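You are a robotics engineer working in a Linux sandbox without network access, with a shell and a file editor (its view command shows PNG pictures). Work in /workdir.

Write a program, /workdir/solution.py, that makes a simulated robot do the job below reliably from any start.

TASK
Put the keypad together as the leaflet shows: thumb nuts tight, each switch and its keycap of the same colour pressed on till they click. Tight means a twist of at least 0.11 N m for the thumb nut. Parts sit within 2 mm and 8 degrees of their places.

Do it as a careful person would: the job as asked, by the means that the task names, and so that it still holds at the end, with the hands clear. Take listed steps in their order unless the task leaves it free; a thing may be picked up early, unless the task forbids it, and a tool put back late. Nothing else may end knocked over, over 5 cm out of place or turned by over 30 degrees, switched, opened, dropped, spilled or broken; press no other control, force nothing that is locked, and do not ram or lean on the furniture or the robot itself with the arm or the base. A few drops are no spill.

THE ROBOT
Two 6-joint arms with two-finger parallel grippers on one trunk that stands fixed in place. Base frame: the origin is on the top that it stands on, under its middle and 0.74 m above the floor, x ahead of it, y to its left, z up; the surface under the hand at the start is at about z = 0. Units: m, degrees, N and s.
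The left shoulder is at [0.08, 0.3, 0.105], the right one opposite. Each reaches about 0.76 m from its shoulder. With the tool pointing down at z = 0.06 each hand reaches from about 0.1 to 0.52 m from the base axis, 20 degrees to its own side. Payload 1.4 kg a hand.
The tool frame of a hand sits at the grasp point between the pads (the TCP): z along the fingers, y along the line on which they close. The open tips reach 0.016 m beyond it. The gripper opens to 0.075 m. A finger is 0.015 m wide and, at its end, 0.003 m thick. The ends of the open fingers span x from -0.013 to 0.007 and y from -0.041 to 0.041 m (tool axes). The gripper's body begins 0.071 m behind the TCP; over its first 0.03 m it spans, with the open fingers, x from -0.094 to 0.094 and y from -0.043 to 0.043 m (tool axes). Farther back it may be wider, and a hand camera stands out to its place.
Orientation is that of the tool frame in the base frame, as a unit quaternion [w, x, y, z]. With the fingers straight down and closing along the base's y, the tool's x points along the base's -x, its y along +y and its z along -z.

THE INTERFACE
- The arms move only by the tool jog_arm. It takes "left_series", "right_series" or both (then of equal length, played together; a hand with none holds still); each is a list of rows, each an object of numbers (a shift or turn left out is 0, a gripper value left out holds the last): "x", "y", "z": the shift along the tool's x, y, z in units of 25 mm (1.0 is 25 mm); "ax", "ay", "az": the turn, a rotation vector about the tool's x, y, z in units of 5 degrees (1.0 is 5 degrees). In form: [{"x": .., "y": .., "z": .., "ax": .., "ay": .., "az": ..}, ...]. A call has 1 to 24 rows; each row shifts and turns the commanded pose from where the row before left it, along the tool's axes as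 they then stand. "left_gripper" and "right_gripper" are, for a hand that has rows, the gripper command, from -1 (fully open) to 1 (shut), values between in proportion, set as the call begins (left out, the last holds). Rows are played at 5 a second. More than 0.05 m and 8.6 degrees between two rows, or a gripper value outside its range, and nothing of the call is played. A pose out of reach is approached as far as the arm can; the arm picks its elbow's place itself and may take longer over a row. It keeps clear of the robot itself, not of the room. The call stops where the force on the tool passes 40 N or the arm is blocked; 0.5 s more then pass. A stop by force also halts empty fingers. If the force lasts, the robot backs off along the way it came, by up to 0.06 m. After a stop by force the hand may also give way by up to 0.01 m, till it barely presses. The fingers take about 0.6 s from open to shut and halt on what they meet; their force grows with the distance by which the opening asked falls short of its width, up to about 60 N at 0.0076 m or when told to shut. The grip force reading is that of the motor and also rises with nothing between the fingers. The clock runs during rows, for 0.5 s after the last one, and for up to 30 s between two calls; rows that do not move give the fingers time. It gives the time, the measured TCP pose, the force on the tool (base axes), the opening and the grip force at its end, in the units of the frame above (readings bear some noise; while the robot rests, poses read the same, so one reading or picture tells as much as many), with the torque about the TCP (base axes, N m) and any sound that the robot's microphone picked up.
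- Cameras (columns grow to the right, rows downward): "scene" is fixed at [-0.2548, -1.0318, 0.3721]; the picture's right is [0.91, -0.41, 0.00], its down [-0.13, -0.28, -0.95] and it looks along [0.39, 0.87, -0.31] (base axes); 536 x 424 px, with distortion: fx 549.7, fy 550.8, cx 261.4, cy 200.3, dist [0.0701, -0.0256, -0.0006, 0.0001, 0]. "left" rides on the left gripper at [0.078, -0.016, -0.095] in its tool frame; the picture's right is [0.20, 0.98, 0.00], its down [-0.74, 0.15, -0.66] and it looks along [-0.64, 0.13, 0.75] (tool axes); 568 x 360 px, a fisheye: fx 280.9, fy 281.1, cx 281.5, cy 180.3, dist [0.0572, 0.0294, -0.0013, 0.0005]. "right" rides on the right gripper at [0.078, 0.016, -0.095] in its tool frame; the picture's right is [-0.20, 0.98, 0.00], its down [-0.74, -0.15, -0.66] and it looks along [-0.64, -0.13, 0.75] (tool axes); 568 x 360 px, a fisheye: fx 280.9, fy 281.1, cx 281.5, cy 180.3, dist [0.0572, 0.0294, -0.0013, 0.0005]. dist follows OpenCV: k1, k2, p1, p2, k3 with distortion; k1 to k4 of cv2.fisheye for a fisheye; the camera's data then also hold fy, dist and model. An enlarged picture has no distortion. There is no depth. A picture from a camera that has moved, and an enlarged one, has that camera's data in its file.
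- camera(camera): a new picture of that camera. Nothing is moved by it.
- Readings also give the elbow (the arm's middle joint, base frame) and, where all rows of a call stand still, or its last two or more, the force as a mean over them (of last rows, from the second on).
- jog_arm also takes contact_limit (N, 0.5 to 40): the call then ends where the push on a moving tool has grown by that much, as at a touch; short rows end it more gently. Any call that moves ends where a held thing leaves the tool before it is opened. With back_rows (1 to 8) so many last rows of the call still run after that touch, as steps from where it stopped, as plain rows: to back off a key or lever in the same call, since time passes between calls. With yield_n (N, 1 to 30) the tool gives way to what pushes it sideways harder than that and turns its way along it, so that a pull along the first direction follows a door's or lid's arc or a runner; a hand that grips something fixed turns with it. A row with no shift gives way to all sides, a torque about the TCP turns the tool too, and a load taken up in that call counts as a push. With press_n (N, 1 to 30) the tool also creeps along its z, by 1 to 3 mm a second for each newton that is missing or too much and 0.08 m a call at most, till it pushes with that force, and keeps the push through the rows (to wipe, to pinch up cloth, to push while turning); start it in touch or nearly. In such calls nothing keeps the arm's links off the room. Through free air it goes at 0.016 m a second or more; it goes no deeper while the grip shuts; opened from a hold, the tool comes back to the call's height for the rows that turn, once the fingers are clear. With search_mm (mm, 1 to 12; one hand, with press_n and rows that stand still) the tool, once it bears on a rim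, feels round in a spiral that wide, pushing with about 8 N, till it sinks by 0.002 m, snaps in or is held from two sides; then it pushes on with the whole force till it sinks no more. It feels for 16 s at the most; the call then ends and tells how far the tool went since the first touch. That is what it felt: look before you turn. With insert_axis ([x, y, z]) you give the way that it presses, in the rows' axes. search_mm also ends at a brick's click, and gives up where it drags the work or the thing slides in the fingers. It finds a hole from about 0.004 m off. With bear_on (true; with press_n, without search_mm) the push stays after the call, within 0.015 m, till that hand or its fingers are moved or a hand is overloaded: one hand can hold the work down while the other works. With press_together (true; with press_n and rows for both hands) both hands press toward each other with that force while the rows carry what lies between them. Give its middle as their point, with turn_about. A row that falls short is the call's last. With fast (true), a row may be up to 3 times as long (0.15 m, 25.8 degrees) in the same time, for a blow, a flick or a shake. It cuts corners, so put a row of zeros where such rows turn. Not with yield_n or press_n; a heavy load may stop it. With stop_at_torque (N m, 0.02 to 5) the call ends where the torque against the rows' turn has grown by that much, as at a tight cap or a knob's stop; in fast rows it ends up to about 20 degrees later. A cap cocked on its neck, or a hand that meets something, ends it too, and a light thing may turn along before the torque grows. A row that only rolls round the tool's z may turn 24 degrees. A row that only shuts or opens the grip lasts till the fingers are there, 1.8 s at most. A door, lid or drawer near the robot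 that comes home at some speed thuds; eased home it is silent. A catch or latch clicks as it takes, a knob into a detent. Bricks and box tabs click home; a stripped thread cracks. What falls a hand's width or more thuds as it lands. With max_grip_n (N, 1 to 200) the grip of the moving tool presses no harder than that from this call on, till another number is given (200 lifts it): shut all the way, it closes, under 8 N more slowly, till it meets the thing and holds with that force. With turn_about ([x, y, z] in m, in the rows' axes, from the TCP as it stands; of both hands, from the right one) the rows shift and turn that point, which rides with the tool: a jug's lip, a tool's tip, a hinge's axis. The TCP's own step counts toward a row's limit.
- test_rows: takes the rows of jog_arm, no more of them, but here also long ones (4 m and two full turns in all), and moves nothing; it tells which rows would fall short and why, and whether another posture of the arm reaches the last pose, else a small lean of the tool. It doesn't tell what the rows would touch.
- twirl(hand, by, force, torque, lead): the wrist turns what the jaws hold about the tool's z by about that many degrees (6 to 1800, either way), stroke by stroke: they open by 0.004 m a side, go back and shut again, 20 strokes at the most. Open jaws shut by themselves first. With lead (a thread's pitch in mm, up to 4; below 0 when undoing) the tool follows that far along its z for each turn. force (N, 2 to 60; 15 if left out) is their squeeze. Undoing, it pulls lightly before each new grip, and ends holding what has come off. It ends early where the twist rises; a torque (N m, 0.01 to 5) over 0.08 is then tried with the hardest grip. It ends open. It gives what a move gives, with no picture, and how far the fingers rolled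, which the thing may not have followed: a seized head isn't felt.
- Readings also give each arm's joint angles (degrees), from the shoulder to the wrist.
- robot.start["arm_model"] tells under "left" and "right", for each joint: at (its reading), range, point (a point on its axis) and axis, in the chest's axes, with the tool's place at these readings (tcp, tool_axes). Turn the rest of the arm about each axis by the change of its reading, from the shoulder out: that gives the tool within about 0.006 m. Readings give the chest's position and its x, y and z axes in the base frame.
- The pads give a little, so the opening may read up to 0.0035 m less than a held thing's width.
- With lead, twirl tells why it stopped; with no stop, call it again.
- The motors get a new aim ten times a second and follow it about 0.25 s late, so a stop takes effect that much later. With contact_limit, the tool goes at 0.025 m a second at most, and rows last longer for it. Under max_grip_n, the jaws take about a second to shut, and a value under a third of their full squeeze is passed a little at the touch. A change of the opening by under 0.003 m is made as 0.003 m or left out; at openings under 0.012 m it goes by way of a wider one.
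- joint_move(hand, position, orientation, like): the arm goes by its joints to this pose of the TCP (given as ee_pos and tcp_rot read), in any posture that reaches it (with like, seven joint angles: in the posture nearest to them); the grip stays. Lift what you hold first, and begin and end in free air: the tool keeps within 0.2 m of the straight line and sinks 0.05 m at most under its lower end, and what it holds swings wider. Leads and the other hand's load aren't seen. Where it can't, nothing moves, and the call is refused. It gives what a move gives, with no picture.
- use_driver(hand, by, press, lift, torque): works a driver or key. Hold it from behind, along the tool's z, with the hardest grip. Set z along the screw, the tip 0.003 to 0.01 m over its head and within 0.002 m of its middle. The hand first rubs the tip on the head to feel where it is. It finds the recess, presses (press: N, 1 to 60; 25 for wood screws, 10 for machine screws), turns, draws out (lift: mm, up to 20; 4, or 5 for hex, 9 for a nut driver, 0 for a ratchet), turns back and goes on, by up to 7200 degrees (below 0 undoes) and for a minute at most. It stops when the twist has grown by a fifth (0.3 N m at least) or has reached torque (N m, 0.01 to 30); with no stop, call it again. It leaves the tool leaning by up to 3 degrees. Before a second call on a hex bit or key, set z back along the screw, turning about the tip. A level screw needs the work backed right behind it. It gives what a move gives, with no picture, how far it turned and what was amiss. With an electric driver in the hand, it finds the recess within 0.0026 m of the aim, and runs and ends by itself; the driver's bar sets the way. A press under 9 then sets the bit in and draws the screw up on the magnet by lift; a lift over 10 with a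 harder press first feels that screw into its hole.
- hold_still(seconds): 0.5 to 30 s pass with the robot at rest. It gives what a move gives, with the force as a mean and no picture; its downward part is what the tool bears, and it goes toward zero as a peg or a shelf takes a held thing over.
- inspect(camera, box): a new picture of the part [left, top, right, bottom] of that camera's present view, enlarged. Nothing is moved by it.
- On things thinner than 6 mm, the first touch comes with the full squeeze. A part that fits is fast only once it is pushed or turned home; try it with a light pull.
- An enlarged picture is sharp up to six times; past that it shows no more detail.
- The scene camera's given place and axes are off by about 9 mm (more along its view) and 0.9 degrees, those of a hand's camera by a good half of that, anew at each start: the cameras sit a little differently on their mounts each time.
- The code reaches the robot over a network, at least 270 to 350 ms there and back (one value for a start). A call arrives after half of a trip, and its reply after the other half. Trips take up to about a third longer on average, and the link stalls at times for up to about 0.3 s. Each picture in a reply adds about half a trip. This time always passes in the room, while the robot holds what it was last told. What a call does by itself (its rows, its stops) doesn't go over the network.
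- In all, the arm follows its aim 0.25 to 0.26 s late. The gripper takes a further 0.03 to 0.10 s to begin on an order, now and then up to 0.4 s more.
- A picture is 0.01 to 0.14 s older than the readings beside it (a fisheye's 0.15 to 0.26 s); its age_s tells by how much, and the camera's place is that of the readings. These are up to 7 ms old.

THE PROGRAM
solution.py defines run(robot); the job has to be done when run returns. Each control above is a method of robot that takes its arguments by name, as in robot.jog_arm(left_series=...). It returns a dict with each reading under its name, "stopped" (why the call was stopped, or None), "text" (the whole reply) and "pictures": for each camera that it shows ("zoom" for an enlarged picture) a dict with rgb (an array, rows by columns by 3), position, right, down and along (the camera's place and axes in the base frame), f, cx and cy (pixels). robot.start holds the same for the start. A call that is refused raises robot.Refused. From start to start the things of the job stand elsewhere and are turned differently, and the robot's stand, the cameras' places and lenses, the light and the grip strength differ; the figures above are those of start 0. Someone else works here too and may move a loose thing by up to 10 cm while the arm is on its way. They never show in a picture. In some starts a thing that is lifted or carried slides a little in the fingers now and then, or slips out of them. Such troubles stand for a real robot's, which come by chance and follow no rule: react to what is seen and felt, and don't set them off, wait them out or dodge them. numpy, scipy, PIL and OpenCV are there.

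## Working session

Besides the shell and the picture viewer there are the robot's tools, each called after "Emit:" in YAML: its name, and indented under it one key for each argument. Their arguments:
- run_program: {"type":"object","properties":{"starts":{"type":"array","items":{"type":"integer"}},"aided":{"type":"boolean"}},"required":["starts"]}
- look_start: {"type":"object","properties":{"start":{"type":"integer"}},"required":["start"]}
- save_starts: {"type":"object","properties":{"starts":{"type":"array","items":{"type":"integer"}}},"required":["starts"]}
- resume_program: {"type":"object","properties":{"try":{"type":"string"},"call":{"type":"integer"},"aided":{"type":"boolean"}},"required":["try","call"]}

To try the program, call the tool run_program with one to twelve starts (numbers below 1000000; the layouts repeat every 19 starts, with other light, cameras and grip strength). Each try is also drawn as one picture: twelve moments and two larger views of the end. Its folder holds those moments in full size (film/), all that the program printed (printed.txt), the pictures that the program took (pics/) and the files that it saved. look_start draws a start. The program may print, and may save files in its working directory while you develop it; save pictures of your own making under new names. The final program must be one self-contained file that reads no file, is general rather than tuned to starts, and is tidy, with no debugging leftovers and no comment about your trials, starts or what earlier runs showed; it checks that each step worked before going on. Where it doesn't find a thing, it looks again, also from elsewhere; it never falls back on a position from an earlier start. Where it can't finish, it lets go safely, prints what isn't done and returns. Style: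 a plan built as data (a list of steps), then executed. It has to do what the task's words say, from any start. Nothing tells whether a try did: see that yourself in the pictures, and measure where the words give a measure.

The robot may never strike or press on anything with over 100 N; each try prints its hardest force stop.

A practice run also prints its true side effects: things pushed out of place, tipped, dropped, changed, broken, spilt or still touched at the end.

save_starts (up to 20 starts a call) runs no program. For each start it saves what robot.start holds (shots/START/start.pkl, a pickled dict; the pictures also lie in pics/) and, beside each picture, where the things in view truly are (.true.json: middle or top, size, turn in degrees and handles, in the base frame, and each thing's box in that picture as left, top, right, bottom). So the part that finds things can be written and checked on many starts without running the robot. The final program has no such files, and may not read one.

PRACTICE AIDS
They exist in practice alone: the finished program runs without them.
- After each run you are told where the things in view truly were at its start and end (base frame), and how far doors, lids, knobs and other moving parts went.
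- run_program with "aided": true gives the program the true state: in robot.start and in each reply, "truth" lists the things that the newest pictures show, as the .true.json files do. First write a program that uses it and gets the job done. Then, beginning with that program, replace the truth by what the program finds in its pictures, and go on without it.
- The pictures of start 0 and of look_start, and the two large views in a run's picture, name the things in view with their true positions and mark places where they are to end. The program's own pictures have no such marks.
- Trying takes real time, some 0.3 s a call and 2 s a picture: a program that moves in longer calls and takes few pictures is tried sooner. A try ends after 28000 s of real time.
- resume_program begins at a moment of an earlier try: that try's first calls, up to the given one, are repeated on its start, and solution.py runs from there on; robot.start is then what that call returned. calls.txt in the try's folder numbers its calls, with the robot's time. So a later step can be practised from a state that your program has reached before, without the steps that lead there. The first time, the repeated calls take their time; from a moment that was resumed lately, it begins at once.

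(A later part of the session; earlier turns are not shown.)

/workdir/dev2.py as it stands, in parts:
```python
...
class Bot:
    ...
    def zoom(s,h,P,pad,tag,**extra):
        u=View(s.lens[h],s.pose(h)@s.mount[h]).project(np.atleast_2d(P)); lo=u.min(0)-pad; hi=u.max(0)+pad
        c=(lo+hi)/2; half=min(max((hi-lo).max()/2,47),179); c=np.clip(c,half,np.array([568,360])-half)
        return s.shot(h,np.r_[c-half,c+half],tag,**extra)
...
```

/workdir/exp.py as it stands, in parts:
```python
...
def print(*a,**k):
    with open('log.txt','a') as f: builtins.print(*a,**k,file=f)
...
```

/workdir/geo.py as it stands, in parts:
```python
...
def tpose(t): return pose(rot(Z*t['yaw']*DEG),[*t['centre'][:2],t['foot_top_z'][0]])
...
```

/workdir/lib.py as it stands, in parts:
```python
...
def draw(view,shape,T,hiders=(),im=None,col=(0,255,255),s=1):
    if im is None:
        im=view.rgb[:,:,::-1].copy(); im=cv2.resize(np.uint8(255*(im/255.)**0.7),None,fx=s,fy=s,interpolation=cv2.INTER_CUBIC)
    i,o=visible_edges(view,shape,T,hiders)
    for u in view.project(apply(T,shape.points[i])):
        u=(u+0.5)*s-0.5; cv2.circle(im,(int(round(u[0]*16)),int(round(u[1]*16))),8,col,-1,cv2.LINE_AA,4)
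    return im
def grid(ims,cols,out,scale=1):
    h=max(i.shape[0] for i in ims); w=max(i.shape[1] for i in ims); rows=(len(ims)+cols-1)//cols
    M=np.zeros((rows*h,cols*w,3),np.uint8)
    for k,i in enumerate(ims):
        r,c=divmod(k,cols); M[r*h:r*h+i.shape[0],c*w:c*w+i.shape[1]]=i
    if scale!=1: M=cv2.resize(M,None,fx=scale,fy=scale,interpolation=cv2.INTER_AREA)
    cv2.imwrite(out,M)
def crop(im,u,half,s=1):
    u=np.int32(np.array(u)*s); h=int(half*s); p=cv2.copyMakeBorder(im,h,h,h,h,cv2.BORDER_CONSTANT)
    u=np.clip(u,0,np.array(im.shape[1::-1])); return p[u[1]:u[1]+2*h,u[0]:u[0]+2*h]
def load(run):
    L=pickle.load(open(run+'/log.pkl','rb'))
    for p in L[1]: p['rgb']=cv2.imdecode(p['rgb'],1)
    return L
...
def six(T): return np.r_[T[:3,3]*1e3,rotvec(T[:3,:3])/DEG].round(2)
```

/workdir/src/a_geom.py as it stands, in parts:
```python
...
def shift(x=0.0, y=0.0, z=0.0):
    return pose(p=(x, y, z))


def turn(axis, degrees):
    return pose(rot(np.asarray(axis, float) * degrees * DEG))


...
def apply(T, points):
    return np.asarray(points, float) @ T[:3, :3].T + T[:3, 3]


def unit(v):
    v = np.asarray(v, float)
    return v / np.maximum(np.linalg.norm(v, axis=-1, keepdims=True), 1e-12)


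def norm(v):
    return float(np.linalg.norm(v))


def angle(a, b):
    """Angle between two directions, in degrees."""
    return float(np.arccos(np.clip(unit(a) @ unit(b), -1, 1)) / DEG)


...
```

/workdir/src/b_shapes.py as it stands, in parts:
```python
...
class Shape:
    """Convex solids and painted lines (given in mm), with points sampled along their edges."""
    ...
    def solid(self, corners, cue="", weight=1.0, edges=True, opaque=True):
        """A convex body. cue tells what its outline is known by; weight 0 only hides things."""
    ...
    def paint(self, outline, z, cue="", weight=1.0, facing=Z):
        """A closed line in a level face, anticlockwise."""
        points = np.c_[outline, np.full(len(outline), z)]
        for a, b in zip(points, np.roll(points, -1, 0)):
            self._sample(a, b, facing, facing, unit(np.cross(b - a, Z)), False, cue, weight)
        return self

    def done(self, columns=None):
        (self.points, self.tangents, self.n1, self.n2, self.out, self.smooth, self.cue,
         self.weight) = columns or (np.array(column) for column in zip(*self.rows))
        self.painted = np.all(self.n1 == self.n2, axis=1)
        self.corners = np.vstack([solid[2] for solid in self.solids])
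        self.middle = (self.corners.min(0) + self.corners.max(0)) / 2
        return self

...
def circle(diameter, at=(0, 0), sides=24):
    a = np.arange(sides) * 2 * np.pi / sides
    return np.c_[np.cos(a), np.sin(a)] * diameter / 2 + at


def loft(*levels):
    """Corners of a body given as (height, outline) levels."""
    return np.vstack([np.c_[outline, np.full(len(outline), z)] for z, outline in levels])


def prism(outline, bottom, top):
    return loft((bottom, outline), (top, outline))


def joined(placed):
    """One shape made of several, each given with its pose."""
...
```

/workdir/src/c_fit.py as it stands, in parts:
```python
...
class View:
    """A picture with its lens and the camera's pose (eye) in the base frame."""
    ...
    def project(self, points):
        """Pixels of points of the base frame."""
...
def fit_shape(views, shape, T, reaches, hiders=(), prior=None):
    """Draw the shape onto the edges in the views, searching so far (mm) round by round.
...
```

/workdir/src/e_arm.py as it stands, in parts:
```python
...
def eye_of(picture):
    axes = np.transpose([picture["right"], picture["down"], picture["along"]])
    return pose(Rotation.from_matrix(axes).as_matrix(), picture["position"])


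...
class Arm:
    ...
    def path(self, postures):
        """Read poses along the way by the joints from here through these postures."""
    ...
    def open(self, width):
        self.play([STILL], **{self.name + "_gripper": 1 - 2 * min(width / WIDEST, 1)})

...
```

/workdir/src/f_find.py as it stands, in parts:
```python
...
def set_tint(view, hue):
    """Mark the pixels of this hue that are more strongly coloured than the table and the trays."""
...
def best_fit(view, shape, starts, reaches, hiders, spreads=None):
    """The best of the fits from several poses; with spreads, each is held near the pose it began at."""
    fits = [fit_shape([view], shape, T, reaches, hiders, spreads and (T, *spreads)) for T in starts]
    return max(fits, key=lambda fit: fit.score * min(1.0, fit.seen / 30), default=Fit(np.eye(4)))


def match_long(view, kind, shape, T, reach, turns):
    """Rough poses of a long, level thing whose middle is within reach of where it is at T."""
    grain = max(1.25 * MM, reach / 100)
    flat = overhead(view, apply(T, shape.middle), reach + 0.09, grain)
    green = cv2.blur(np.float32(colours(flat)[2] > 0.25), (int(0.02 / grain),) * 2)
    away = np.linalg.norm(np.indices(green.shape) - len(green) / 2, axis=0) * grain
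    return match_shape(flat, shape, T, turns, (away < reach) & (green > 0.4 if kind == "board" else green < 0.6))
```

```bash
cd /workdir && ls runs | tail -5; sed -n '/STEP 3/,$p' runs/030_start0/log.txt | grep -v ' note(' | cut -c1-150 | head -150; ls runs/030_start0/dbg | tail -60 | tr '\n' ' '
```

```text
029_start15
029_start2
029_start4
030_start0
030_start2
=== STEP 3 tighten the brass nut call 183 t 238 real 218
183 choose(tighten the brass nut [brass nut brass nut]) -> [brass nut R g(0,0,0)]  
183 approach(R brass nut g(0,0,0))
  187 travel(R <402 -429 68 h50 t0>) -> None  
  188 open(R 0.03) -> None F[2.8, -0.7, 0.2] w29.6 tw 0.04 
  189 refit brass nut 0.78 n246 d [-2.3  3.  -0.3  0.9  1.1  0. ]
189 pick(R brass nut g(0,0,0))
  191 settle(R <406 -430 43 h50 t0> 0.0015 2) -> None [ 0.3 -0.7  1.2  0.  -0.1  0. ] 
  192 refit brass nut 0.86 n246 d [-0.1 -0.6 -0.5  0.   0.   0. ]
  193 settle(R <405 -429 29 h50 t0> 0.0015 2) -> None [ 0.3 -0.2 -0.5  0.1 -0.3  0.2] 
  194 refit brass nut 0.80 n246 d [-0.1 -0.4  0.  -0.7  0.  -0. ]
  198 settle(R <405 -429 22 h50 t0>) -> None [ 0.  -0.4  0.7 -0.1 -0.2 -0.1] 
  199 shut(R 30) -> None F[-1.5, 0.0, 0.3] w16.8 
  200 settle(R <405 -429 51 h50 t0> 0.0056 3) -> None [-0.4  0.4  2.4  0.3 -0.1  0. ] 
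    201 refit brass nut 0.92 n189 d [ 1.5 -0.  -2.5 -0.   0.3 -0. ]
  201 check_grip(R) -> None (array([ -0.7,   0.2,  21.8,  -0.2, 178.6,  -1. ]), np.float64(0.71)) 
201 seat(R <-86 0 22 h-160 t0>)
  205 travel(R <307 -108 65 h-52 t3>) -> None  
    206 refit case 0.81 n499 d [-0.6 -0.9  0.9 -1.1 -0.4  0.2]
    206 check_grip(R .) -> None (array([ -0.7,   0.2,  21.9,  -0.2, 178.5,  -1. ]), np.float64(0.71)) 
  206 sight(R) -> . 0.81 
  207 line_up(R <-86 0 22 h-160 t0> 10 0.45)
      209 check_grip(R .) -> None (array([ -0.7,   0.2,  21.9,  -0.2, 178.5,  -0.9]), np.float64(0.71)) 
    209 sight(R) -> . 0.85 
    = [0.38 9.54]
  215 lower(R <307 -107 22 h128 t1> 1.9) -> 4.1 (array([0.27, 4.63]), 'F[-0.8, -0.3, 2.6] w16.8') 
  216 lower(R <307 -107 22 h128 t1> 1.9 4.1) -> 4.1 (array([0.21, 4.64]), 'F[-0.1, 0.5, 3.8] w16.8') 
216 screw_down(R brass nut)
  217 shut(R 200) -> None F[1.1, 0.6, 3.7] w16.7 
  twist 0.08 F[-1.8, 0.6, 1.9] w16.7
  219 open(R 0.03) -> None F[2.3, 2.5, 0.0] w29.6 tw -0.02 
  222 sight(R brass nut) -> . 0.86 
  225 settle(R <305 -106 46 h-52 t1>) -> None [-0.  -0.3 -0.5  0.2  0.1  0.2] 
  226 shut(R 200) -> None F[0.1, -0.7, -0.4] w15.8 
  twist 0.01 F[1.4, 0.6, -0.8] w15.8
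  228 open(R 0.03) -> None F[1.1, 0.4, -0.1] w29.8 tw 0.05 
  230 settle(R <305 -106 46 h-52 t1>) -> None [ 0.1  0.2 -0.2  0.2  0.1  0.1] 
  231 shut(R 200) -> None F[1.2, 0.5, -0.3] w16.2 
  twist 0.07 F[2.8, 0.7, 0.5] w16.2
  233 open(R 0.03) -> None F[0.9, 0.3, -0.1] w30.1 tw 0.02 
  235 settle(R <305 -106 46 h-52 t1>) -> None [-0.  -0.3 -0.5 -0.1 -0.2 -0.1] 
  236 shut(R 200) -> None F[0.3, -0.2, -0.4] w16.7 
  twist 0.04 F[-1.2, -1.4, 0.0] w16.7
  238 open(R 0.03) -> None F[0.4, 0.5, 0.8] w29.8 tw 0.04 
  242 settle(R <305 -106 45 h-52 t1>) -> None [ 0.1  0.4 -0.6 -0.4 -0.2 -0.1] 
  243 shut(R 200) -> None F[-0.5, -0.2, 0.6] w16.7 
  twist 0.05 F[1.9, 1.9, 0.8] w16.7
  245 open(R 0.03) -> None F[0.3, -0.2, -0.1] w29.6 tw 0.00 
  248 sight(R brass nut) -> . 0.86 
  250 settle(R <305 -106 45 h-52 t1>) -> None [-0.1  0.3  0.2  0.1 -0.  -0.3] 
  251 shut(R 200) -> None F[-1.2, -0.8, -0.2] w15.8 
  twist 0.03 F[-1.6, -3.4, -0.3] w15.6
  253 open(R 0.03) -> None F[1.1, -0.1, -0.1] w29.8 tw 0.02 
  255 settle(R <305 -106 44 h-52 t1>) -> None [ 0.2  0.  -0.5  0.2  0.  -0.3] 
  256 shut(R 200) -> None F[-0.6, -0.2, 0.8] w16.2 
  twist 0.07 F[1.9, -0.5, 0.6] w16.0
  258 open(R 0.03) -> None F[0.9, 0.4, 0.7] w29.9 tw 0.02 
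  261 settle(R <305 -106 44 h-52 t1>) -> None [ 0.3  0.3 -0.4  0.1  0.1 -0.3] 
  262 shut(R 200) -> None F[0.2, 0.5, -0.8] w16.7 
  twist 0.06 F[2.3, 1.7, -0.3] w16.7
  264 open(R 0.03) -> None F[-0.9, 0.4, -0.5] w29.6 tw 0.06 
  268 settle(R <305 -106 43 h-52 t1>) -> None [-0.  -0.6 -0.6  0.2  0.  -0. ] 
  269 shut(R 200) -> None F[-0.3, 0.4, 0.6] w16.7 
  twist 0.03 F[-1.2, -0.9, 0.6] w16.7
  271 open(R 0.03) -> None F[-0.5, -0.1, -0.3] w29.8 tw 0.03 
  274 sight(R brass nut) -> . 0.87 
  275 settle(R <305 -106 42 h-52 t1>) -> None [-0.1 -0.  -0.3  0.5 -0.  -0. ] 
  276 shut(R 200) -> None F[-0.6, -0.3, 0.4] w16.2 
  twist 0.08 F[1.5, 1.2, -0.3] w15.6
  278 open(R 0.03) -> None F[0.8, 0.8, -0.6] w29.8 tw 0.03 
  281 settle(R <305 -106 42 h-52 t1>) -> None [-0.4  0.2  0.1  0.1 -0.1 -0.2] 
  282 shut(R 200) -> None F[0.7, 0.0, 0.0] w16.2 
  twist 0.07 F[1.6, 0.6, 0.0] w15.8
  284 open(R 0.03) -> None F[0.2, 0.5, 0.5] w29.8 tw 0.05 
  288 settle(R <305 -106 42 h-52 t1>) -> None [ 0.1  0.3 -0.4 -0.3 -0.   0.1] 
  289 shut(R 200) -> None F[-0.5, -0.9, 0.8] w16.5 
  twist 0.07 F[-0.2, -0.3, 0.0] w16.3
  291 open(R 0.03) -> None F[1.3, -0.3, -0.6] w30.4 tw 0.00 
  295 settle(R <305 -106 41 h-52 t1>) -> None [-1.  -0.8 -1.   0.1 -0.3 -0.5] 
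  296 shut(R 200) -> None F[-0.3, -0.1, 0.2] w16.7 
  [297 jog_arm] stopped in row 17 (right hand): the torque grew by the amount asked; the commanded pose is now the measured one ['stopped in row 17 (r
  twist -0.07 F[-2.5, -2.2, -0.8] w16.7
  twist 0.12 F[0.6, 1.5, -0.4] w16.7
  twist 0.15 F[-0.2, -0.1, -0.4] w16.7
  twist 0.16 F[2.0, 0.6, 1.5] w16.7
  twist 0.11 F[2.2, -0.4, -0.2] w16.7
  twist 0.20 F[1.6, 0.1, 0.9] w16.7
  twist 0.24 F[0.1, -0.2, 1.2] w16.7
  twist 0.31 F[-1.8, -0.5, 0.6] w16.7
  305 open(R 0.03) -> None F[0.9, 1.3, -0.7] w29.6 tw 0.06 
306 open(R 0.0416) -> None F[0.6, 0.6, 0.0] w41.7 tw 0.02 
307 settle(R <308 -108 72 h150 t1> 0.006 3) -> None [ 0.  -0.7  1.4  0.2  0.   0.3] 
    308 refit case 0.90 n703 d [ 0.5 -0.9 -0.3 -0.7  0.4 -1.1]
  308 sight(R brass nut) -> . 0.91 
  308 refit brass nut 1.01 n246 d [ 1.7  0.6  2.6 -0.2 -0.7  0. ]
308 locate_on_case(R brass nut) -> [<-87 -1 25 h-160 t1> .] [ 1.7  0.6  2.6 -0.2 -0.7  0. ] 
PRINT tighten the brass nut: it is tight but not down
310 screw_down(R brass nut)
  314 settle(R <306 -106 41 h-52 t0>) -> None [-0.6  0.4  0.8 -0.1  0.2 -0.1] 
  315 shut(R 200) -> None F[-0.3, -0.7, -0.1] w16.2 
  [316 jog_arm] stopped in row 2 (right hand): the torque grew by the amount asked; the commanded pose is now the measured one ['stopped in row 2 (rig
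  twist -0.04 F[1.4, 1.7, 0.6] w15.8
  twist 0.25 F[-1.0, -1.3, 0.7] w15.8
  318 open(R 0.03) -> None F[0.2, -1.0, -0.4] w29.8 tw 0.05 
319 open(R 0.0418) -> None F[-0.2, -0.3, 0.0] w41.8 tw 0.02 
320 settle(R <306 -107 71 h-56 t1> 0.006 3) -> None [ 0.1  0.6  2.5 -0.4  0.1  0.3] 
    321 refit case 0.81 n425 d [-0.3 -0.2  0.5  0.7 -0.4 -0.3]
  321 sight(R brass nut) -> . 0.82 
  321 refit brass nut 0.96 n248 d [-1.6  0.4  3.6 -0.3  0.6  0. ]
321 locate_on_case(R brass nut) -> [<-84 0 26 h-160 t1> .] [-1.6  0.4  3.6 -0.3  0.6  0. ] 
PRINT tighten the brass nut: it is tight but not down
323 screw_down(R brass nut)
  326 settle(R <306 -105 41 h-52 t1>) -> None [-0.2 -0.3  0.6 -0.1 -0.  -0.2] 
  327 shut(R 200) -> None F[0.6, 0.3, -0.1] w15.8 
  [328 jog_arm] stopped in row 2 (right hand): the torque grew by the amount asked; the commanded pose is now the measured one ['stopped in row 2 (rig
  twist -0.17 F[1.5, 2.8, 0.6] w15.6
  twist 0.21 F[1.6, 0.3, 0.6] w15.6
  twist 0.40 F[-3.6, -4.4, -0.6] w15.6
  331 open(R 0.03) -> None F[-1.4, -1.7, 0.3] w29.8 tw 0.03 
332 open(R 0.0418) -> None F[-1.0, -1.3, -1.0] w41.7 tw 0.04 
333 settle(R <307 -106 70 h-61 t1> 0.006 3) -> None [ 0.2  1.5  2.6 -0.4  0.1  0.2] 
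    334 refit case 0.80 n431 d [ 0.  -0.4  0.5 -0.9 -0.2 -0.8]
  334 sight(R brass nut) -> . 0.80 
  334 refit brass nut 0.95 n246 d [-1.4  0.6  3.2 -1.3  0.4  0. ]
334 locate_on_case(R brass nut) -> [<-85 -0 25 h-160 t1> .] [-1.4  0.6  3.2 -1.3  0.4  0. ] 
PRINT tighten the brass nut: it is tight but not down
336 screw_down(R brass nut)
  339 settle(R <308 -105 41 h-52 t1>) -> None [-0.1 -0.1 -0.6  0.1 -0.1  0.1] 
  340 shut(R 200) -> None F[-0.8, -1.4, 0.8] w16.0 
  [341 jog_arm] stopped in row 2 (right hand): the torque grew by the amount asked; the commanded pose is now the measured one ['stopped in row 2 (rig
  twist -0.18 F[0.1, 1.8, 0.2] w15.8
  twist 0.19 F[-0.7, -0.3, -0.3] w15.8
  twist 0.38 F[0.6, -1.0, -1.9] w15.8
  344 open(R 0.03) -> None F[-0.7, -0.9, 1.2] w29.8 tw 0.03 
345 open(R 0.0418) -> None F[-0.1, 0.1, -0.6] w41.8 tw 0.08 
346 settle(R <307 -105 72 h-62 t1> 0.006 3) -> None [-0.2  0.1  1.7 -0.3  0.2  0.3] 
    347 refit case 0.81 n425 d [-1.  -2.6  0.5 -0.4 -0.2 -1.9]
  347 sight(R brass nut) -> . 0.81 
  347 refit brass nut 0.93 n248 d [-1.3  0.6  3.  -1.6  0.6  0. ]
347 locate_on_case(R brass nut) -> [<-85 -0 25 h-160 t2> .] [-1.3  0.6  3.  -1.6  0.6  0. ] 
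PRINT tighten the brass nut: it is tight but not down
349 screw_down(R brass nut)
  351 settle(R <308 -104 42 h-52 t1>) -> None [ 0.1  0.4  0.2 -0.2 -0.1  0.2] 
  352 shut(R 200) -> None F[0.4, -0.1, 1.6] w16.2 
  [353 jog_arm] stopped in row 3 (right hand): the torque grew by the amount asked; the commanded pose is now the measured one ['stopped in row 3 (rig
  twist -0.11 F[0.9, 0.9, 0.9] w15.6
  twist 0.20 F[-1.6, -2.9, -1.1] w15.6
  twist 0.37 F[-2.8, -3.7, -2.1] w15.6
  356 open(R 0.03) -> None F[-1.8, -0.8, -0.4] w29.6 tw 0.01 
357 open(R 0.0416) -> None F[-1.3, -0.5, -0.5] w41.7 tw 0.05 
0104_board.jpg 0111_board.jpg 0115_case.jpg 0115_sight.jpg 0120_sight.jpg 0123_sight.jpg 0133_board.jpg 0133_case.jpg 0133_sight.jpg 0138_plate.jpg 0141_plate.jpg 0143_plate.jpg 0150_plate.jpg 0155_case.jpg 0155_sight.jpg 0160_case.jpg 0160_sight.jpg 0163_case.jpg 0163_sight.jpg 0166_sight.jpg 0183_case.jpg 0183_plate.jpg 0183_sight.jpg 0189_brass_nut.jpg 0189_brass_nut.pkl 0192_brass_nut.jpg 0194_brass_nut.jpg 0201_brass_nut.jpg 0206_case.jpg 0206_sight.jpg 0209_sight.jpg 0222_sight.jpg 0248_sight.jpg 0274_sight.jpg 0308_brass_nut.jpg 0308_case.jpg 0308_sight.jpg 0321_brass_nut.jpg 0321_case.jpg 0321_sight.jpg 0334_brass_nut.jpg 0334_case.jpg 0334_case.pkl 0334_sight.jpg 0347_brass_nut.jpg 0347_case.jpg 0347_sight.jpg 0359_brass_nut.jpg 0359_case.jpg 0359_sight.jpg 0372_brass_nut.jpg 0372_case.jpg 0372_sight.jpg 0385_brass_nut.jpg 0385_case.jpg 0385_case.pkl 0385_sight.jpg 0398_brass_nut.jpg 0398_case.jpg 0398_sight.jpg 
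```

```bash
cd /workdir && cat lib.py mont.py ed.py; cat t16.py; ls
```

```text
"""dev: all of src + debugging helpers"""
import pickle,glob,os,sys,time
for _f in sorted(glob.glob('/workdir/src/*.py')): exec(compile(open(_f).read(),_f,'exec'))
np.set_printoptions(precision=2,suppress=True,linewidth=200)
def draw(view,shape,T,hiders=(),im=None,col=(0,255,255),s=1):
    if im is None:
        im=view.rgb[:,:,::-1].copy(); im=cv2.resize(np.uint8(255*(im/255.)**0.7),None,fx=s,fy=s,interpolation=cv2.INTER_CUBIC)
    i,o=visible_edges(view,shape,T,hiders)
    for u in view.project(apply(T,shape.points[i])):
        u=(u+0.5)*s-0.5; cv2.circle(im,(int(round(u[0]*16)),int(round(u[1]*16))),8,col,-1,cv2.LINE_AA,4)
    return im
def grid(ims,cols,out,scale=1):
    h=max(i.shape[0] for i in ims); w=max(i.shape[1] for i in ims); rows=(len(ims)+cols-1)//cols
    M=np.zeros((rows*h,cols*w,3),np.uint8)
    for k,i in enumerate(ims):
        r,c=divmod(k,cols); M[r*h:r*h+i.shape[0],c*w:c*w+i.shape[1]]=i
    if scale!=1: M=cv2.resize(M,None,fx=scale,fy=scale,interpolation=cv2.INTER_AREA)
    cv2.imwrite(out,M)
def crop(im,u,half,s=1):
    u=np.int32(np.array(u)*s); h=int(half*s); p=cv2.copyMakeBorder(im,h,h,h,h,cv2.BORDER_CONSTANT)
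    u=np.clip(u,0,np.array(im.shape[1::-1])); return p[u[1]:u[1]+2*h,u[0]:u[0]+2*h]
def load(run):
    L=pickle.load(open(run+'/log.pkl','rb'))
    for p in L[1]: p['rgb']=cv2.imdecode(p['rgb'],1)
    return L
def tpose(t): return pose(rot(Z*t['yaw']*DEG),[*t['centre'][:2],t['foot_top_z'][0]])
def six(T): return np.r_[T[:3,3]*1e3,rotvec(T[:3,:3])/DEG].round(2)
import sys, cv2, numpy as np
def mont(files, out, cols=3, scale=1.0, label=True):
    ims=[cv2.imread(f) for f in files]
    h=max(i.shape[0] for i in ims); w=max(i.shape[1] for i in ims)
    h=int(h*scale); w=int(w*scale)
    rows=(len(ims)+cols-1)//cols
    M=np.zeros((rows*h,cols*w,3),np.uint8)
    for k,(i,f) in enumerate(zip(ims,files)):
        i=cv2.resize(i,None,fx=scale,fy=scale,interpolation=cv2.INTER_AREA if scale<1 else cv2.INTER_CUBIC)[:h,:w]
        if label: cv2.putText(i,f[-28:],(3,12),cv2.FONT_HERSHEY_SIMPLEX,0.4,(0,255,255),1)
        r,c=divmod(k,cols); M[r*h:r*h+i.shape[0],c*w:c*w+i.shape[1]]=i
    cv2.imwrite(out,M)
if __name__=='__main__':
    mont(sys.argv[4:],sys.argv[1],int(sys.argv[2]),float(sys.argv[3]))
def sub(f,a,b,n=1):
    f='/workdir/'+(f if '.' in f else 'src/'+f+'.py'); s=open(f).read(); assert a in s,(f,a); assert n!=1 or s.count(a)==1,('many',a); open(f,'w').write(s.replace(a,b))
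def between(f,a,b,new):
    f='/workdir/'+(f if '.' in f else 'src/'+f+'.py'); s=open(f).read(); i=s.index(a); j=s.index(b,i) if b else len(s); open(f,'w').write(s[:i]+new+s[j:])
from lib import *
ims=[]
for s in map(int,sys.argv[1:]):
    L=load(f'runs/008_start{s}')
    for p in L[1]:
        t=p.get('thing')
        if not t or t['size'][0]>0.03 or t['name']=='cell' or p.get('close'): continue
        v=View(p,eye_of(p)); v.hiders=[(jaws(round(p['width']/MM)),pose(p['tcp'][1],p['tcp'][0]))]
        col,kind=t['name'].split(); hue=HUES.get(col,39); t0=time.time()
        k,f=recognise(v,hue,np.array(t['centre']))
        tilt=angle(f.T[:3,2],Z); bad=k!=kind or abs(tilt-t['tilt'])>10 or f.score<0.8
        print(s,t['name'],t['tilt'],'close' if p.get('close') else '','->',k,'%.2f tilt %.0f hue %.0f'%(f.score,tilt,hue_of(v,k,f.T) if k else -99),(apply(f.T,SHAPES[kind].middle)-t['centre'])*1e3,'%.1fs'%(time.time()-t0),'BAD'*int(bad))
        if bad: ims.append(crop(draw(v,SHAPES[k or kind],f.T,v.hiders),v.project(apply(f.T,SHAPES[kind].middle) if k else np.array(t['centre'])),110))
if ims: grid(ims,8,'v/a.png')
__pycache__
dev.py
dev2.py
dv.sh
ed.py
exp.py
fing.pkl
geo.py
kin.py
lib.py
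mont.py
o1.txt
o2.txt
pics
rect.py
runs
shots
solution.py
src
start0
t1.py
t10.py
t11.py
t12.py
t13.py
t14.py
t15.py
t16.py
t17.py
t18.py
t19.py
t2.py
t3.py
t4.py
t5.py
t6.py
t7.py
t8.py
t9.py
tracing.py
v
x_boardplate.py
x_cap.py
x_switch.py
```

```bash
cd /workdir/runs/030_start0/dbg && python /workdir/mont.py /workdir/v/a.png 3 0.9 0189_brass_nut.jpg 0192_brass_nut.jpg 0194_brass_nut.jpg 0201_brass_nut.jpg 0308_brass_nut.jpg 0321_brass_nut.jpg; python -c "
import cv2;print(cv2.imread('0308_brass_nut.jpg').shape)"; ls ../pics | tail -5; cat ../pics/$(ls ../pics | grep json | tail -1)
```

```text
(568, 568, 3)
421_zoom.png
435_zoom.json
435_zoom.png
448_zoom.json
448_zoom.png
{"position": [0.3257, -0.1756, 0.168], "right": [-0.9893, -0.145, 0.0168], "down": [-0.1023, 0.7711, 0.6285], "along": [-0.1041, 0.62, -0.7777], "f": 797.1, "cx": 278.5, "cy": 591.3, "age_s": 0.189}
```

View /workdir/v/a.png

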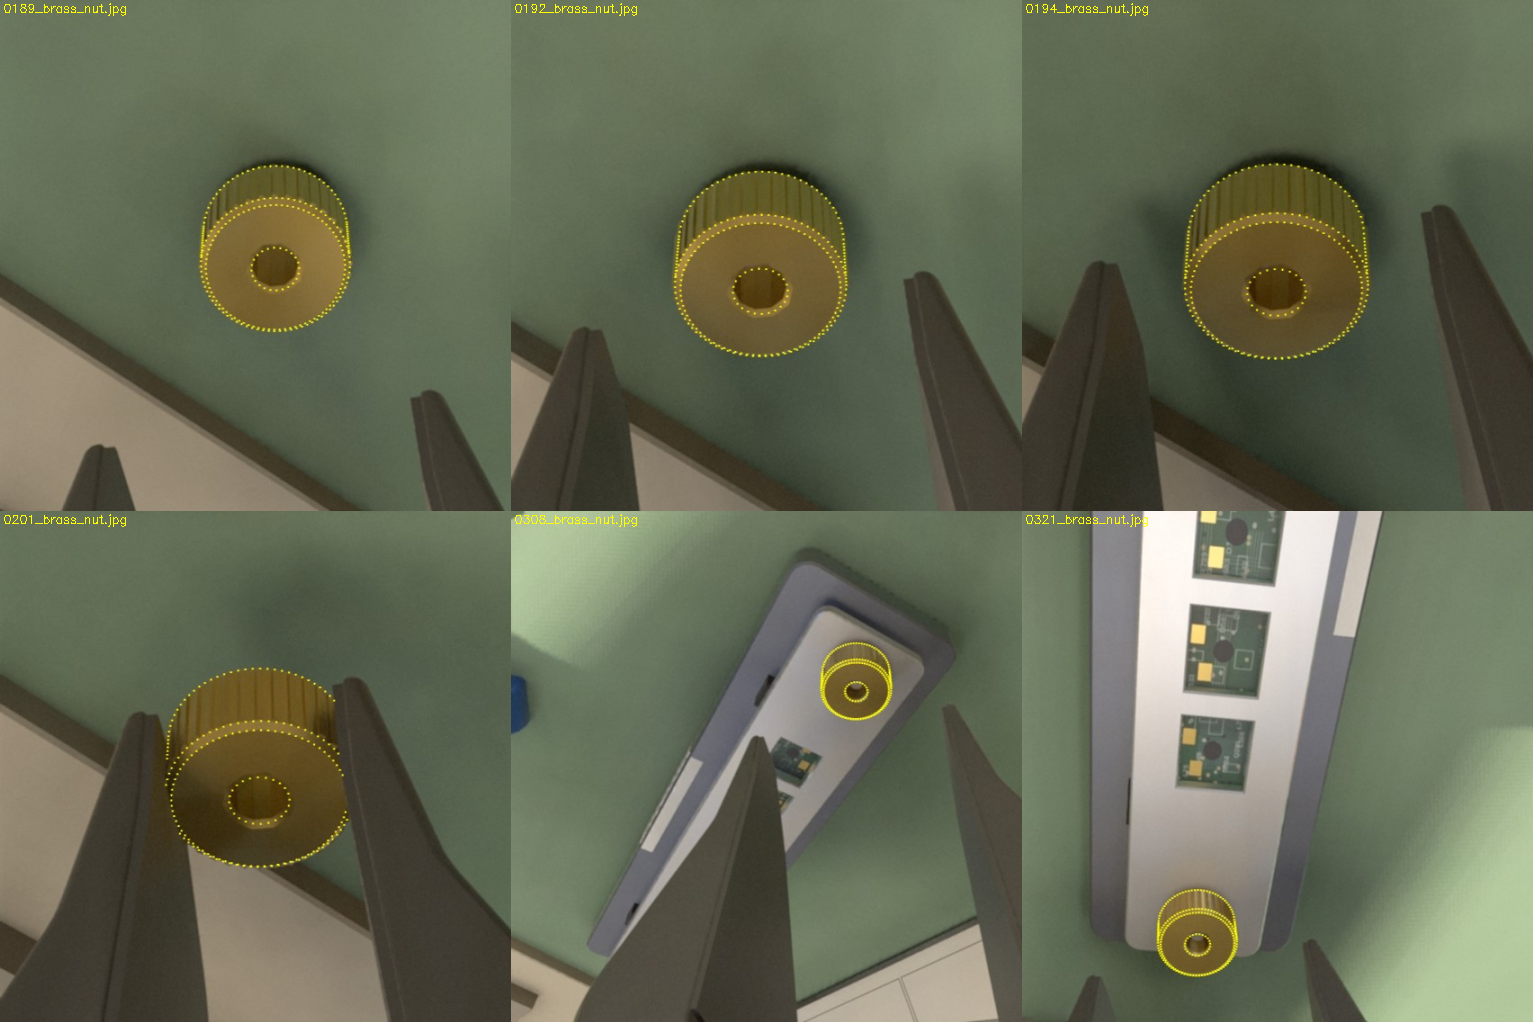

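```bash
cd /workdir && ls runs/030_start0/pics | grep png | tr '\n' ' ' | cut -c1-1500; grep -h -A12 -i '"thumb nut\|nut' shots/0/pics/*left.true.json shots/0/*.true.json 2>/dev/null | head -40; ls runs/030_start0
```

```text
000_left.png 000_right.png 000_scene.png 005_zoom.png 006_zoom.png 012_zoom.png 013_zoom.png 020_right.png 021_zoom.png 022_zoom.png 023_zoom.png 024_zoom.png 026_zoom.png 027_zoom.png 028_zoom.png 037_left.png 038_zoom.png 039_zoom.png 040_zoom.png 041_zoom.png 042_zoom.png 050_right.png 051_zoom.png 052_zoom.png 053_zoom.png 061_left.png 062_zoom.png 070_right.png 071_zoom.png 072_zoom.png 073_zoom.png 078_right.png 085_left.png 086_zoom.png 087_zoom.png 089_zoom.png 094_left.png 102_right.png 110_left.png 111_zoom.png 112_zoom.png 120_zoom.png 124_zoom.png 126_zoom.png 134_zoom.png 139_zoom.png 145_zoom.png 148_zoom.png 160_zoom.png 166_zoom.png 169_zoom.png 171_zoom.png 179_zoom.png 185_zoom.png 190_zoom.png 194_zoom.png 197_zoom.png 216_zoom.png 223_zoom.png 226_zoom.png 228_zoom.png 236_zoom.png 242_zoom.png 245_zoom.png 259_zoom.png 289_zoom.png 318_zoom.png 354_zoom.png 368_zoom.png 382_zoom.png 395_zoom.png 408_zoom.png 421_zoom.png 435_zoom.png 448_zoom.png 
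{"time_s": 0.0, "things": [{"name": "keypad case", "centre": [0.333, -0.187, 0.015], "size": [0.204, 0.054, 0.03], "yaw": -72.0, "tilt": 0, "foot_top_z": [0.0, 0.03]}, {"name": "circuit board", "centre": [0.352, 0.06, 0.013], "size": [0.126, 0.034, 0.005], "yaw": -90.0, "tilt": 0, "foot_top_z": [0.011, 0.016], "box": [-63, -68, 74, 55]}, {"name": "switch plate", "centre": [0.334, -0.424, 0.016], "size": [0.194, 0.034, 0.004], "yaw": -90.0, "tilt": 0, "foot_top_z": [0.014, 0.018]}, {"name": "thumb nut", "centre": [0.151, 0.158, 0.012], "size": [0.018, 0.018, 0.012], "yaw": -114.0, "tilt": 0, "foot_top_z": [0.006, 0.018]}, {"name": "thumb nut", "centre": [0.402, -0.426, 0.006], "size": [0.018, 0.018, 0.012], "yaw": -81.0, "tilt": 0, "foot_top_z": [0.0, 0.012]}, {"name": "red switch", "centre": [0.107, 0.104, 0.008], "size": [0.016, 0.016, 0.016], "yaw": -6.0, "tilt": 0, "foot_top_z": [0.0, 0.016]}, {"name": "orange switch", "centre": [0.205, -0.154, 0.008], "size": [0.016, 0.016, 0.016], "yaw": 74.0, "tilt": 0, "foot_top_z": [0.0, 0.016]}, {"name": "yellow switch", "centre": [0.323, 0.15, 0.014], "size": [0.016, 0.016, 0.016], "yaw": 28.0, "tilt": 0, "foot_top_z": [0.006, 0.022], "box": [61, -62, 105, -21]}, {"name": "green switch", "centre": [0.307, -0.037, 0.014], "size": [0.016, 0.016, 0.016], "yaw": 131.0, "tilt": 0, "foot_top_z": [0.006, 0.022]}, {"name": "blue switch", "centre": [0.038, -0.102, 0.008], "size": [0.016, 0.016, 0.016], "yaw": -143.0, "tilt": 0, "foot_top_z": [0.0, 0.016]}, {"name": "purple switch", "centre": [0.437, 0.056, 0.008], "size": [0.016, 0.016, 0.016], "yaw": 127.0, "tilt": 0, "foot_top_z": [0.0, 0.016], "box": [-4, 81, 21, 108]}, {"name": "red keycap", "centre": [0.286, -0.471, 0.012], "size": [0.018, 0.018, 0.012], "yaw": 30.0, "tilt": 0, "foot_top_z":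 [0.006, 0.018]}, {"name": "orange keycap", "centre": [0.226, -0.254, 0.006], "size": [0.018, 0.018, 0.012], "yaw": -160.0, "tilt": 0, "foot_top_z": [0.0, 0.012]}, {"name": "yellow keycap", "centre": [0.143, -0.448, 0.012], "size": [0.018, 0.018, 0.012], "yaw": 45.0, "tilt": 0, "foot_top_z": [0.006, 0.018]}, {"name": "green keycap", "centre": [0.088, -0.445, 0.006], "size": [0.018, 0.018, 0.012], "yaw": -156.0, "tilt": 0, "foot_top_z": [0.0, 0.012]}, {"name": "blue keycap", "centre": [0.245, -0.206, 0.006], "size": [0.018, 0.018, 0.012], "yaw": 35.0, "tilt": 0, "foot_top_z": [0.0, 0.012]}]}
calls.txt
chart.png
dbg
film
film.png
log.txt
pics
printed.txt
solution.py
step1.pkl
step3.pkl
```

```bash
cd /workdir && cat > t20.py <<'E'
from lib import *
import json
def pv(run,n):
    d=json.load(open(f'runs/{run}/pics/{n}_zoom.json')); d['rgb']=cv2.imread(f'runs/{run}/pics/{n}_zoom.png')[:,:,::-1]
    v=View(d,eye_of(d)); v.hiders=[]; return v
if __name__=='__main__':
  model=joined([(SHAPES['case'],np.eye(4)),(SHAPES['board'],shift(z=15.25*MM)),(SHAPES['plate'],shift(z=18*MM))])
  def mk(d,top,ch):
    shape = Shape(0.6).solid(prism(circle(11, sides=32), 0, 3), "tint")
    rim = circle(d, sides=40)
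    shape.solid(loft((3, rim), (12-ch, rim), (12, circle(top, sides=40))), "tint")
    return shape.paint(circle(5.8), 12).paint(circle(5.6), 0, facing=-Z).done()
  ims=[]
  for n in (354,368,382,395):
    v=pv('030_start0',n)
    C=shift(0.333,-0.187)@turn(Z,-72)
    st=match_long(v,'case',model,C,0.05,range(-15,16,3))
    f=best_fit(v,model,st,(5,3,2,1,0.5,0.3),[],((0.03,)*3,(8,8,10)))
    N=f.T@shift(-86*MM,0,22*MM)
    f=fit_shape([v],model,f.T,(1,0.5,0.3),[(SHAPES['nut'],N)])
    N=f.T@shift(-86*MM,0,22*MM)
    print(n,'%.2f'%f.score,f.seen)
    set_tint(v,39)
    for dims in ((18,16.8,.6),(18.2,17,.6),(18.4,17.2,.6),(18.4,16.8,.6),(18,17.2,.6)):
        sh=mk(*dims); g=fit_shape([v],sh,N,(2,1,0.5,0.3))
        print('  ',dims,'%.2f'%g.score,six(inv(N)@g.T))
    ims.append(crop(draw(v,SHAPES['nut'],N,im=draw(v,model,f.T,[(SHAPES['nut'],N)],s=3),s=3,col=(0,0,255)),v.project(N[:3,3]+0.006*Z),110,3))
  grid(ims,2,'v/a.png')
E
python t20.py
```

```text
354 0.45 1182.028419430062
   (18, 16.8, 0.6) 0.79 [-1.31 -1.1   2.29  0.4   0.48  5.19]
   (18.2, 17, 0.6) 0.79 [-0.66 -0.66  0.93  0.34  0.71  4.76]
   (18.4, 17.2, 0.6) 0.80 [ 0.04 -0.18 -0.51  0.32  0.91  5.04]
   (18.4, 16.8, 0.6) 0.77 [-0.24 -0.36  0.53  0.95 -0.13  6.2 ]
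   (18, 17.2, 0.6) 0.79 [-1.17 -0.92  1.49  0.41  2.56  0.92]
368 0.49 581.4381747700577
   (18, 16.8, 0.6) 0.09 [ 2.3  -0.16  1.85 -1.51  0.87 -0.94]
   (18.2, 17, 0.6) 0.08 [ 4.31  0.87  0.36  1.14 -9.02 -3.58]
   (18.4, 17.2, 0.6) 0.09 [ 1.94 -0.31  1.74 -1.59  1.09 -1.75]
   (18.4, 16.8, 0.6) 0.08 [ 2.98  0.75 -1.06 -0.2  -7.79  0.38]
   (18, 17.2, 0.6) 0.09 [ 2.63 -0.42  2.1  -3.41 -0.11 -0.56]
382 0.48 591.6752151795854
   (18, 16.8, 0.6) 0.08 [-0.08 -1.86 -0.73 -3.49  6.11 -0.26]
   (18.2, 17, 0.6) 0.09 [ -6.48  -4.38 -11.33 -10.7    2.22  -5.2 ]
   (18.4, 17.2, 0.6) 0.09 [-0.64 -3.16 -1.35 -8.49  5.84  4.34]
   (18.4, 16.8, 0.6) 0.08 [ 4.81 -2.33  6.45 -4.81  3.14 -6.6 ]
   (18, 17.2, 0.6) 0.09 [ 3.78 -2.06  4.94 -3.35  5.51 -3.26]
395 0.48 589.3111921910795
   (18, 16.8, 0.6) 0.09 [-4.19  0.78 -8.58  4.84  2.37  7.3 ]
   (18.2, 17, 0.6) 0.09 [ -5.45   0.75 -10.31   5.21   2.59  -0.5 ]
   (18.4, 17.2, 0.6) 0.10 [ -7.15   0.71 -13.12   4.66   2.23  -9.39]
   (18.4, 16.8, 0.6) 0.08 [ -7.45   0.46 -14.52   2.23  -1.51  -2.84]
   (18, 17.2, 0.6) 0.09 [-0.42  1.34 -2.    9.56  3.7   1.68]
```

View /workdir/v/a.png

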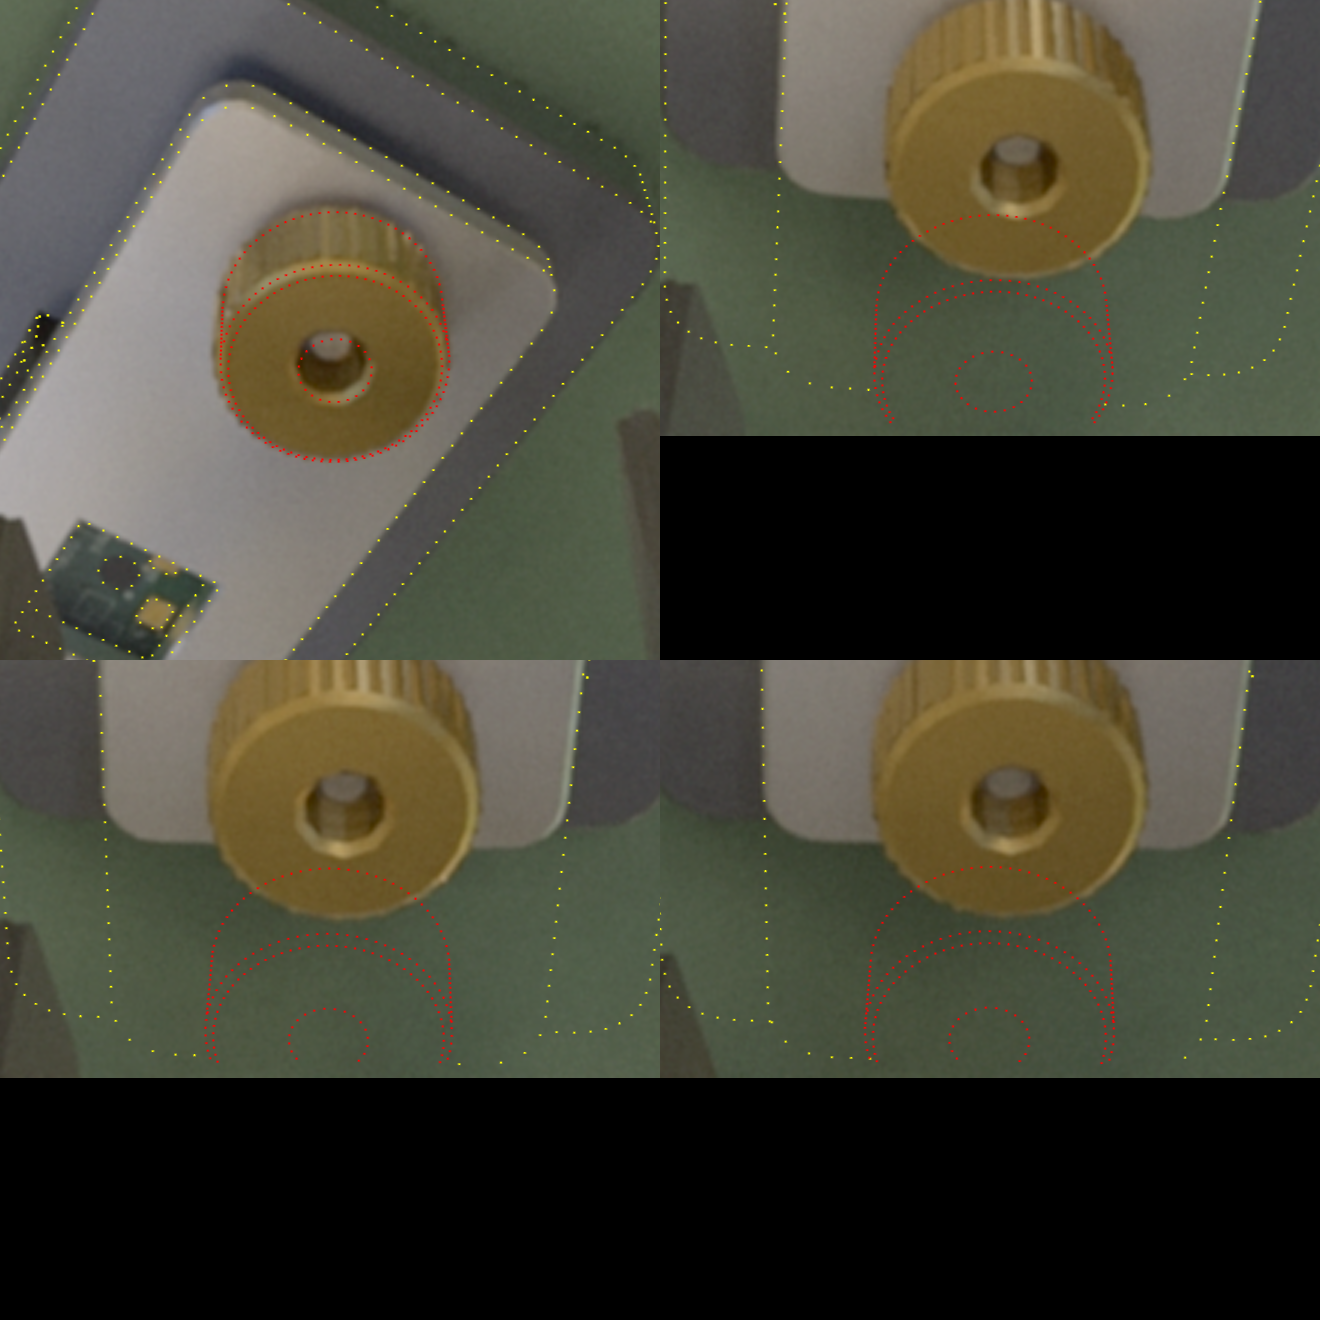

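```bash
cd /workdir && cat > t21.py <<'E'
from t20 import *
model=joined([(SHAPES['case'],np.eye(4)),(SHAPES['board'],shift(z=15.25*MM)),(SHAPES['plate'],shift(z=18*MM))])
def mk(d,lo,hi,top,hole):
    shape = Shape(0.6).solid(prism(circle(11, sides=32), 0, 3), "tint")
    rim = circle(d, sides=40)
    shape.solid(loft((lo, rim), (hi, rim), (12, circle(top, sides=40))), "tint")
    return shape.paint(circle(hole), 12).paint(circle(5.6), 0, facing=-Z).done()
data=[]
import json
for run,C in (('030_start0',shift(0.333,-0.187)@turn(Z,-72)),('030_start2',None)):
    if C is None:
        t=json.load(open(glob.glob('shots/2/pics/*scene.true.json')[0]))['things'][0]; C=tpose(t); C=C
    ns=sorted(int(os.path.basename(f)[:3]) for f in glob.glob(f'runs/{run}/pics/*zoom.png'))[-8:]
    for n in ns[:4]:
        v=pv(run,n)
        st=match_long(v,'case',model,C,0.05,range(-15,16,3))+match_long(v,'case',model,C@turn(Z,180),0.05,range(-15,16,3))
        st=[T@shift(k*19.05*MM) for T in st for k in(-1,0,1)]
        f=best_fit(v,model,st,(5,3,2,1,0.5,0.3),[],((0.03,)*3,(8,8,10)))
        set_tint(v,39)
        g=max(((fit_shape([v],SHAPES['nut'],f.T@shift(x*MM,0,22*MM),(2,1,0.5,0.3)).score,x) for x in STUDS))
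        N=f.T@shift(g[1]*MM,0,22*MM)
        f=fit_shape([v],model,f.T,(1,0.5,0.3),[(SHAPES['nut'],N)])
        N=f.T@shift(g[1]*MM,0,22*MM)
        print(run,n,'%.2f %.2f'%(f.score,g[0]))
        if g[0]>0.5: data.append((v,N))
for dims in ((18,3,11.4,16.8,5.8),(18.3,3,11.4,17,5.8),(18.4,3,11.3,17,5.8),(18.4,3.3,11.3,17,5.8),(18.4,3.3,11.1,17,5.8),(18.4,3.3,11.1,17,5.2),(18.4,3.3,11.1,17,6.2),(18.4,3,11.1,17.2,6.2),(18.4,3,11.1,16.8,6.2),(18.4,2.7,11.1,17,6.2)):
    sh=mk(*dims); r=[]
    for v,N in data:
        g=fit_shape([v],sh,N,(2,1,0.5,0.3)); ray=unit(v.eye[:3,3]-N[:3,3]); d=(apply(g.T,sh.middle)-apply(N,sh.middle))/MM
        r.append([g.score,d@ray,norm(d-ray*(d@ray)),angle(g.T[:3,2],N[:3,2])])
    r=np.array(r); print(dims,r.mean(0),r[:,1])
E
python t21.py
```

```text
030_start0 354 0.45 0.79
030_start0 368 0.65 0.75
030_start0 382 0.64 0.74
030_start0 395 0.64 0.72
030_start2 373 0.61 0.77
030_start2 388 0.74 0.85
030_start2 401 0.75 0.84
030_start2 415 0.75 0.85
(18, 3, 11.4, 16.8, 5.8) [0.79 3.89 0.34 1.67] [2.82 5.35 4.33 4.41 4.04 3.59 3.49 3.07]
(18.3, 3, 11.4, 17, 5.8) [0.79 1.3  0.4  1.55] [0.6  1.61 1.38 0.7  1.67 1.76 1.57 1.08]
(18.4, 3, 11.3, 17, 5.8) [0.79 0.79 0.43 1.51] [0.04 1.   0.87 0.34 1.3  1.25 0.95 0.61]
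(18.4, 3.3, 11.3, 17, 5.8) [0.79 1.61 0.37 2.23] [0.61 2.26 2.14 1.03 2.18 1.91 1.61 1.17]
(18.4, 3.3, 11.1, 17, 5.8) [0.79 1.98 0.39 2.28] [0.93 2.65 2.57 1.72 2.24 2.34 1.98 1.39]
(18.4, 3.3, 11.1, 17, 5.2) [0.79 1.95 0.39 2.36] [0.87 2.38 2.44 1.59 2.43 1.96 2.36 1.58]
(18.4, 3.3, 11.1, 17, 6.2) [0.81 2.04 0.4  2.1 ] [1.01 2.67 2.67 1.91 2.55 2.06 1.98 1.45]
(18.4, 3, 11.1, 17.2, 6.2) [0.82 1.35 0.44 2.55] [0.14 1.75 2.11 1.19 2.23 1.21 1.45 0.72]
(18.4, 3, 11.1, 16.8, 6.2) [0.8  1.48 0.46 1.5 ] [0.77 1.84 1.7  1.07 2.01 1.72 1.53 1.24]
(18.4, 2.7, 11.1, 17, 6.2) [0.8  0.55 0.51 1.38] [-0.26  0.71  0.61  0.05  1.18  0.97  0.84  0.26]
```

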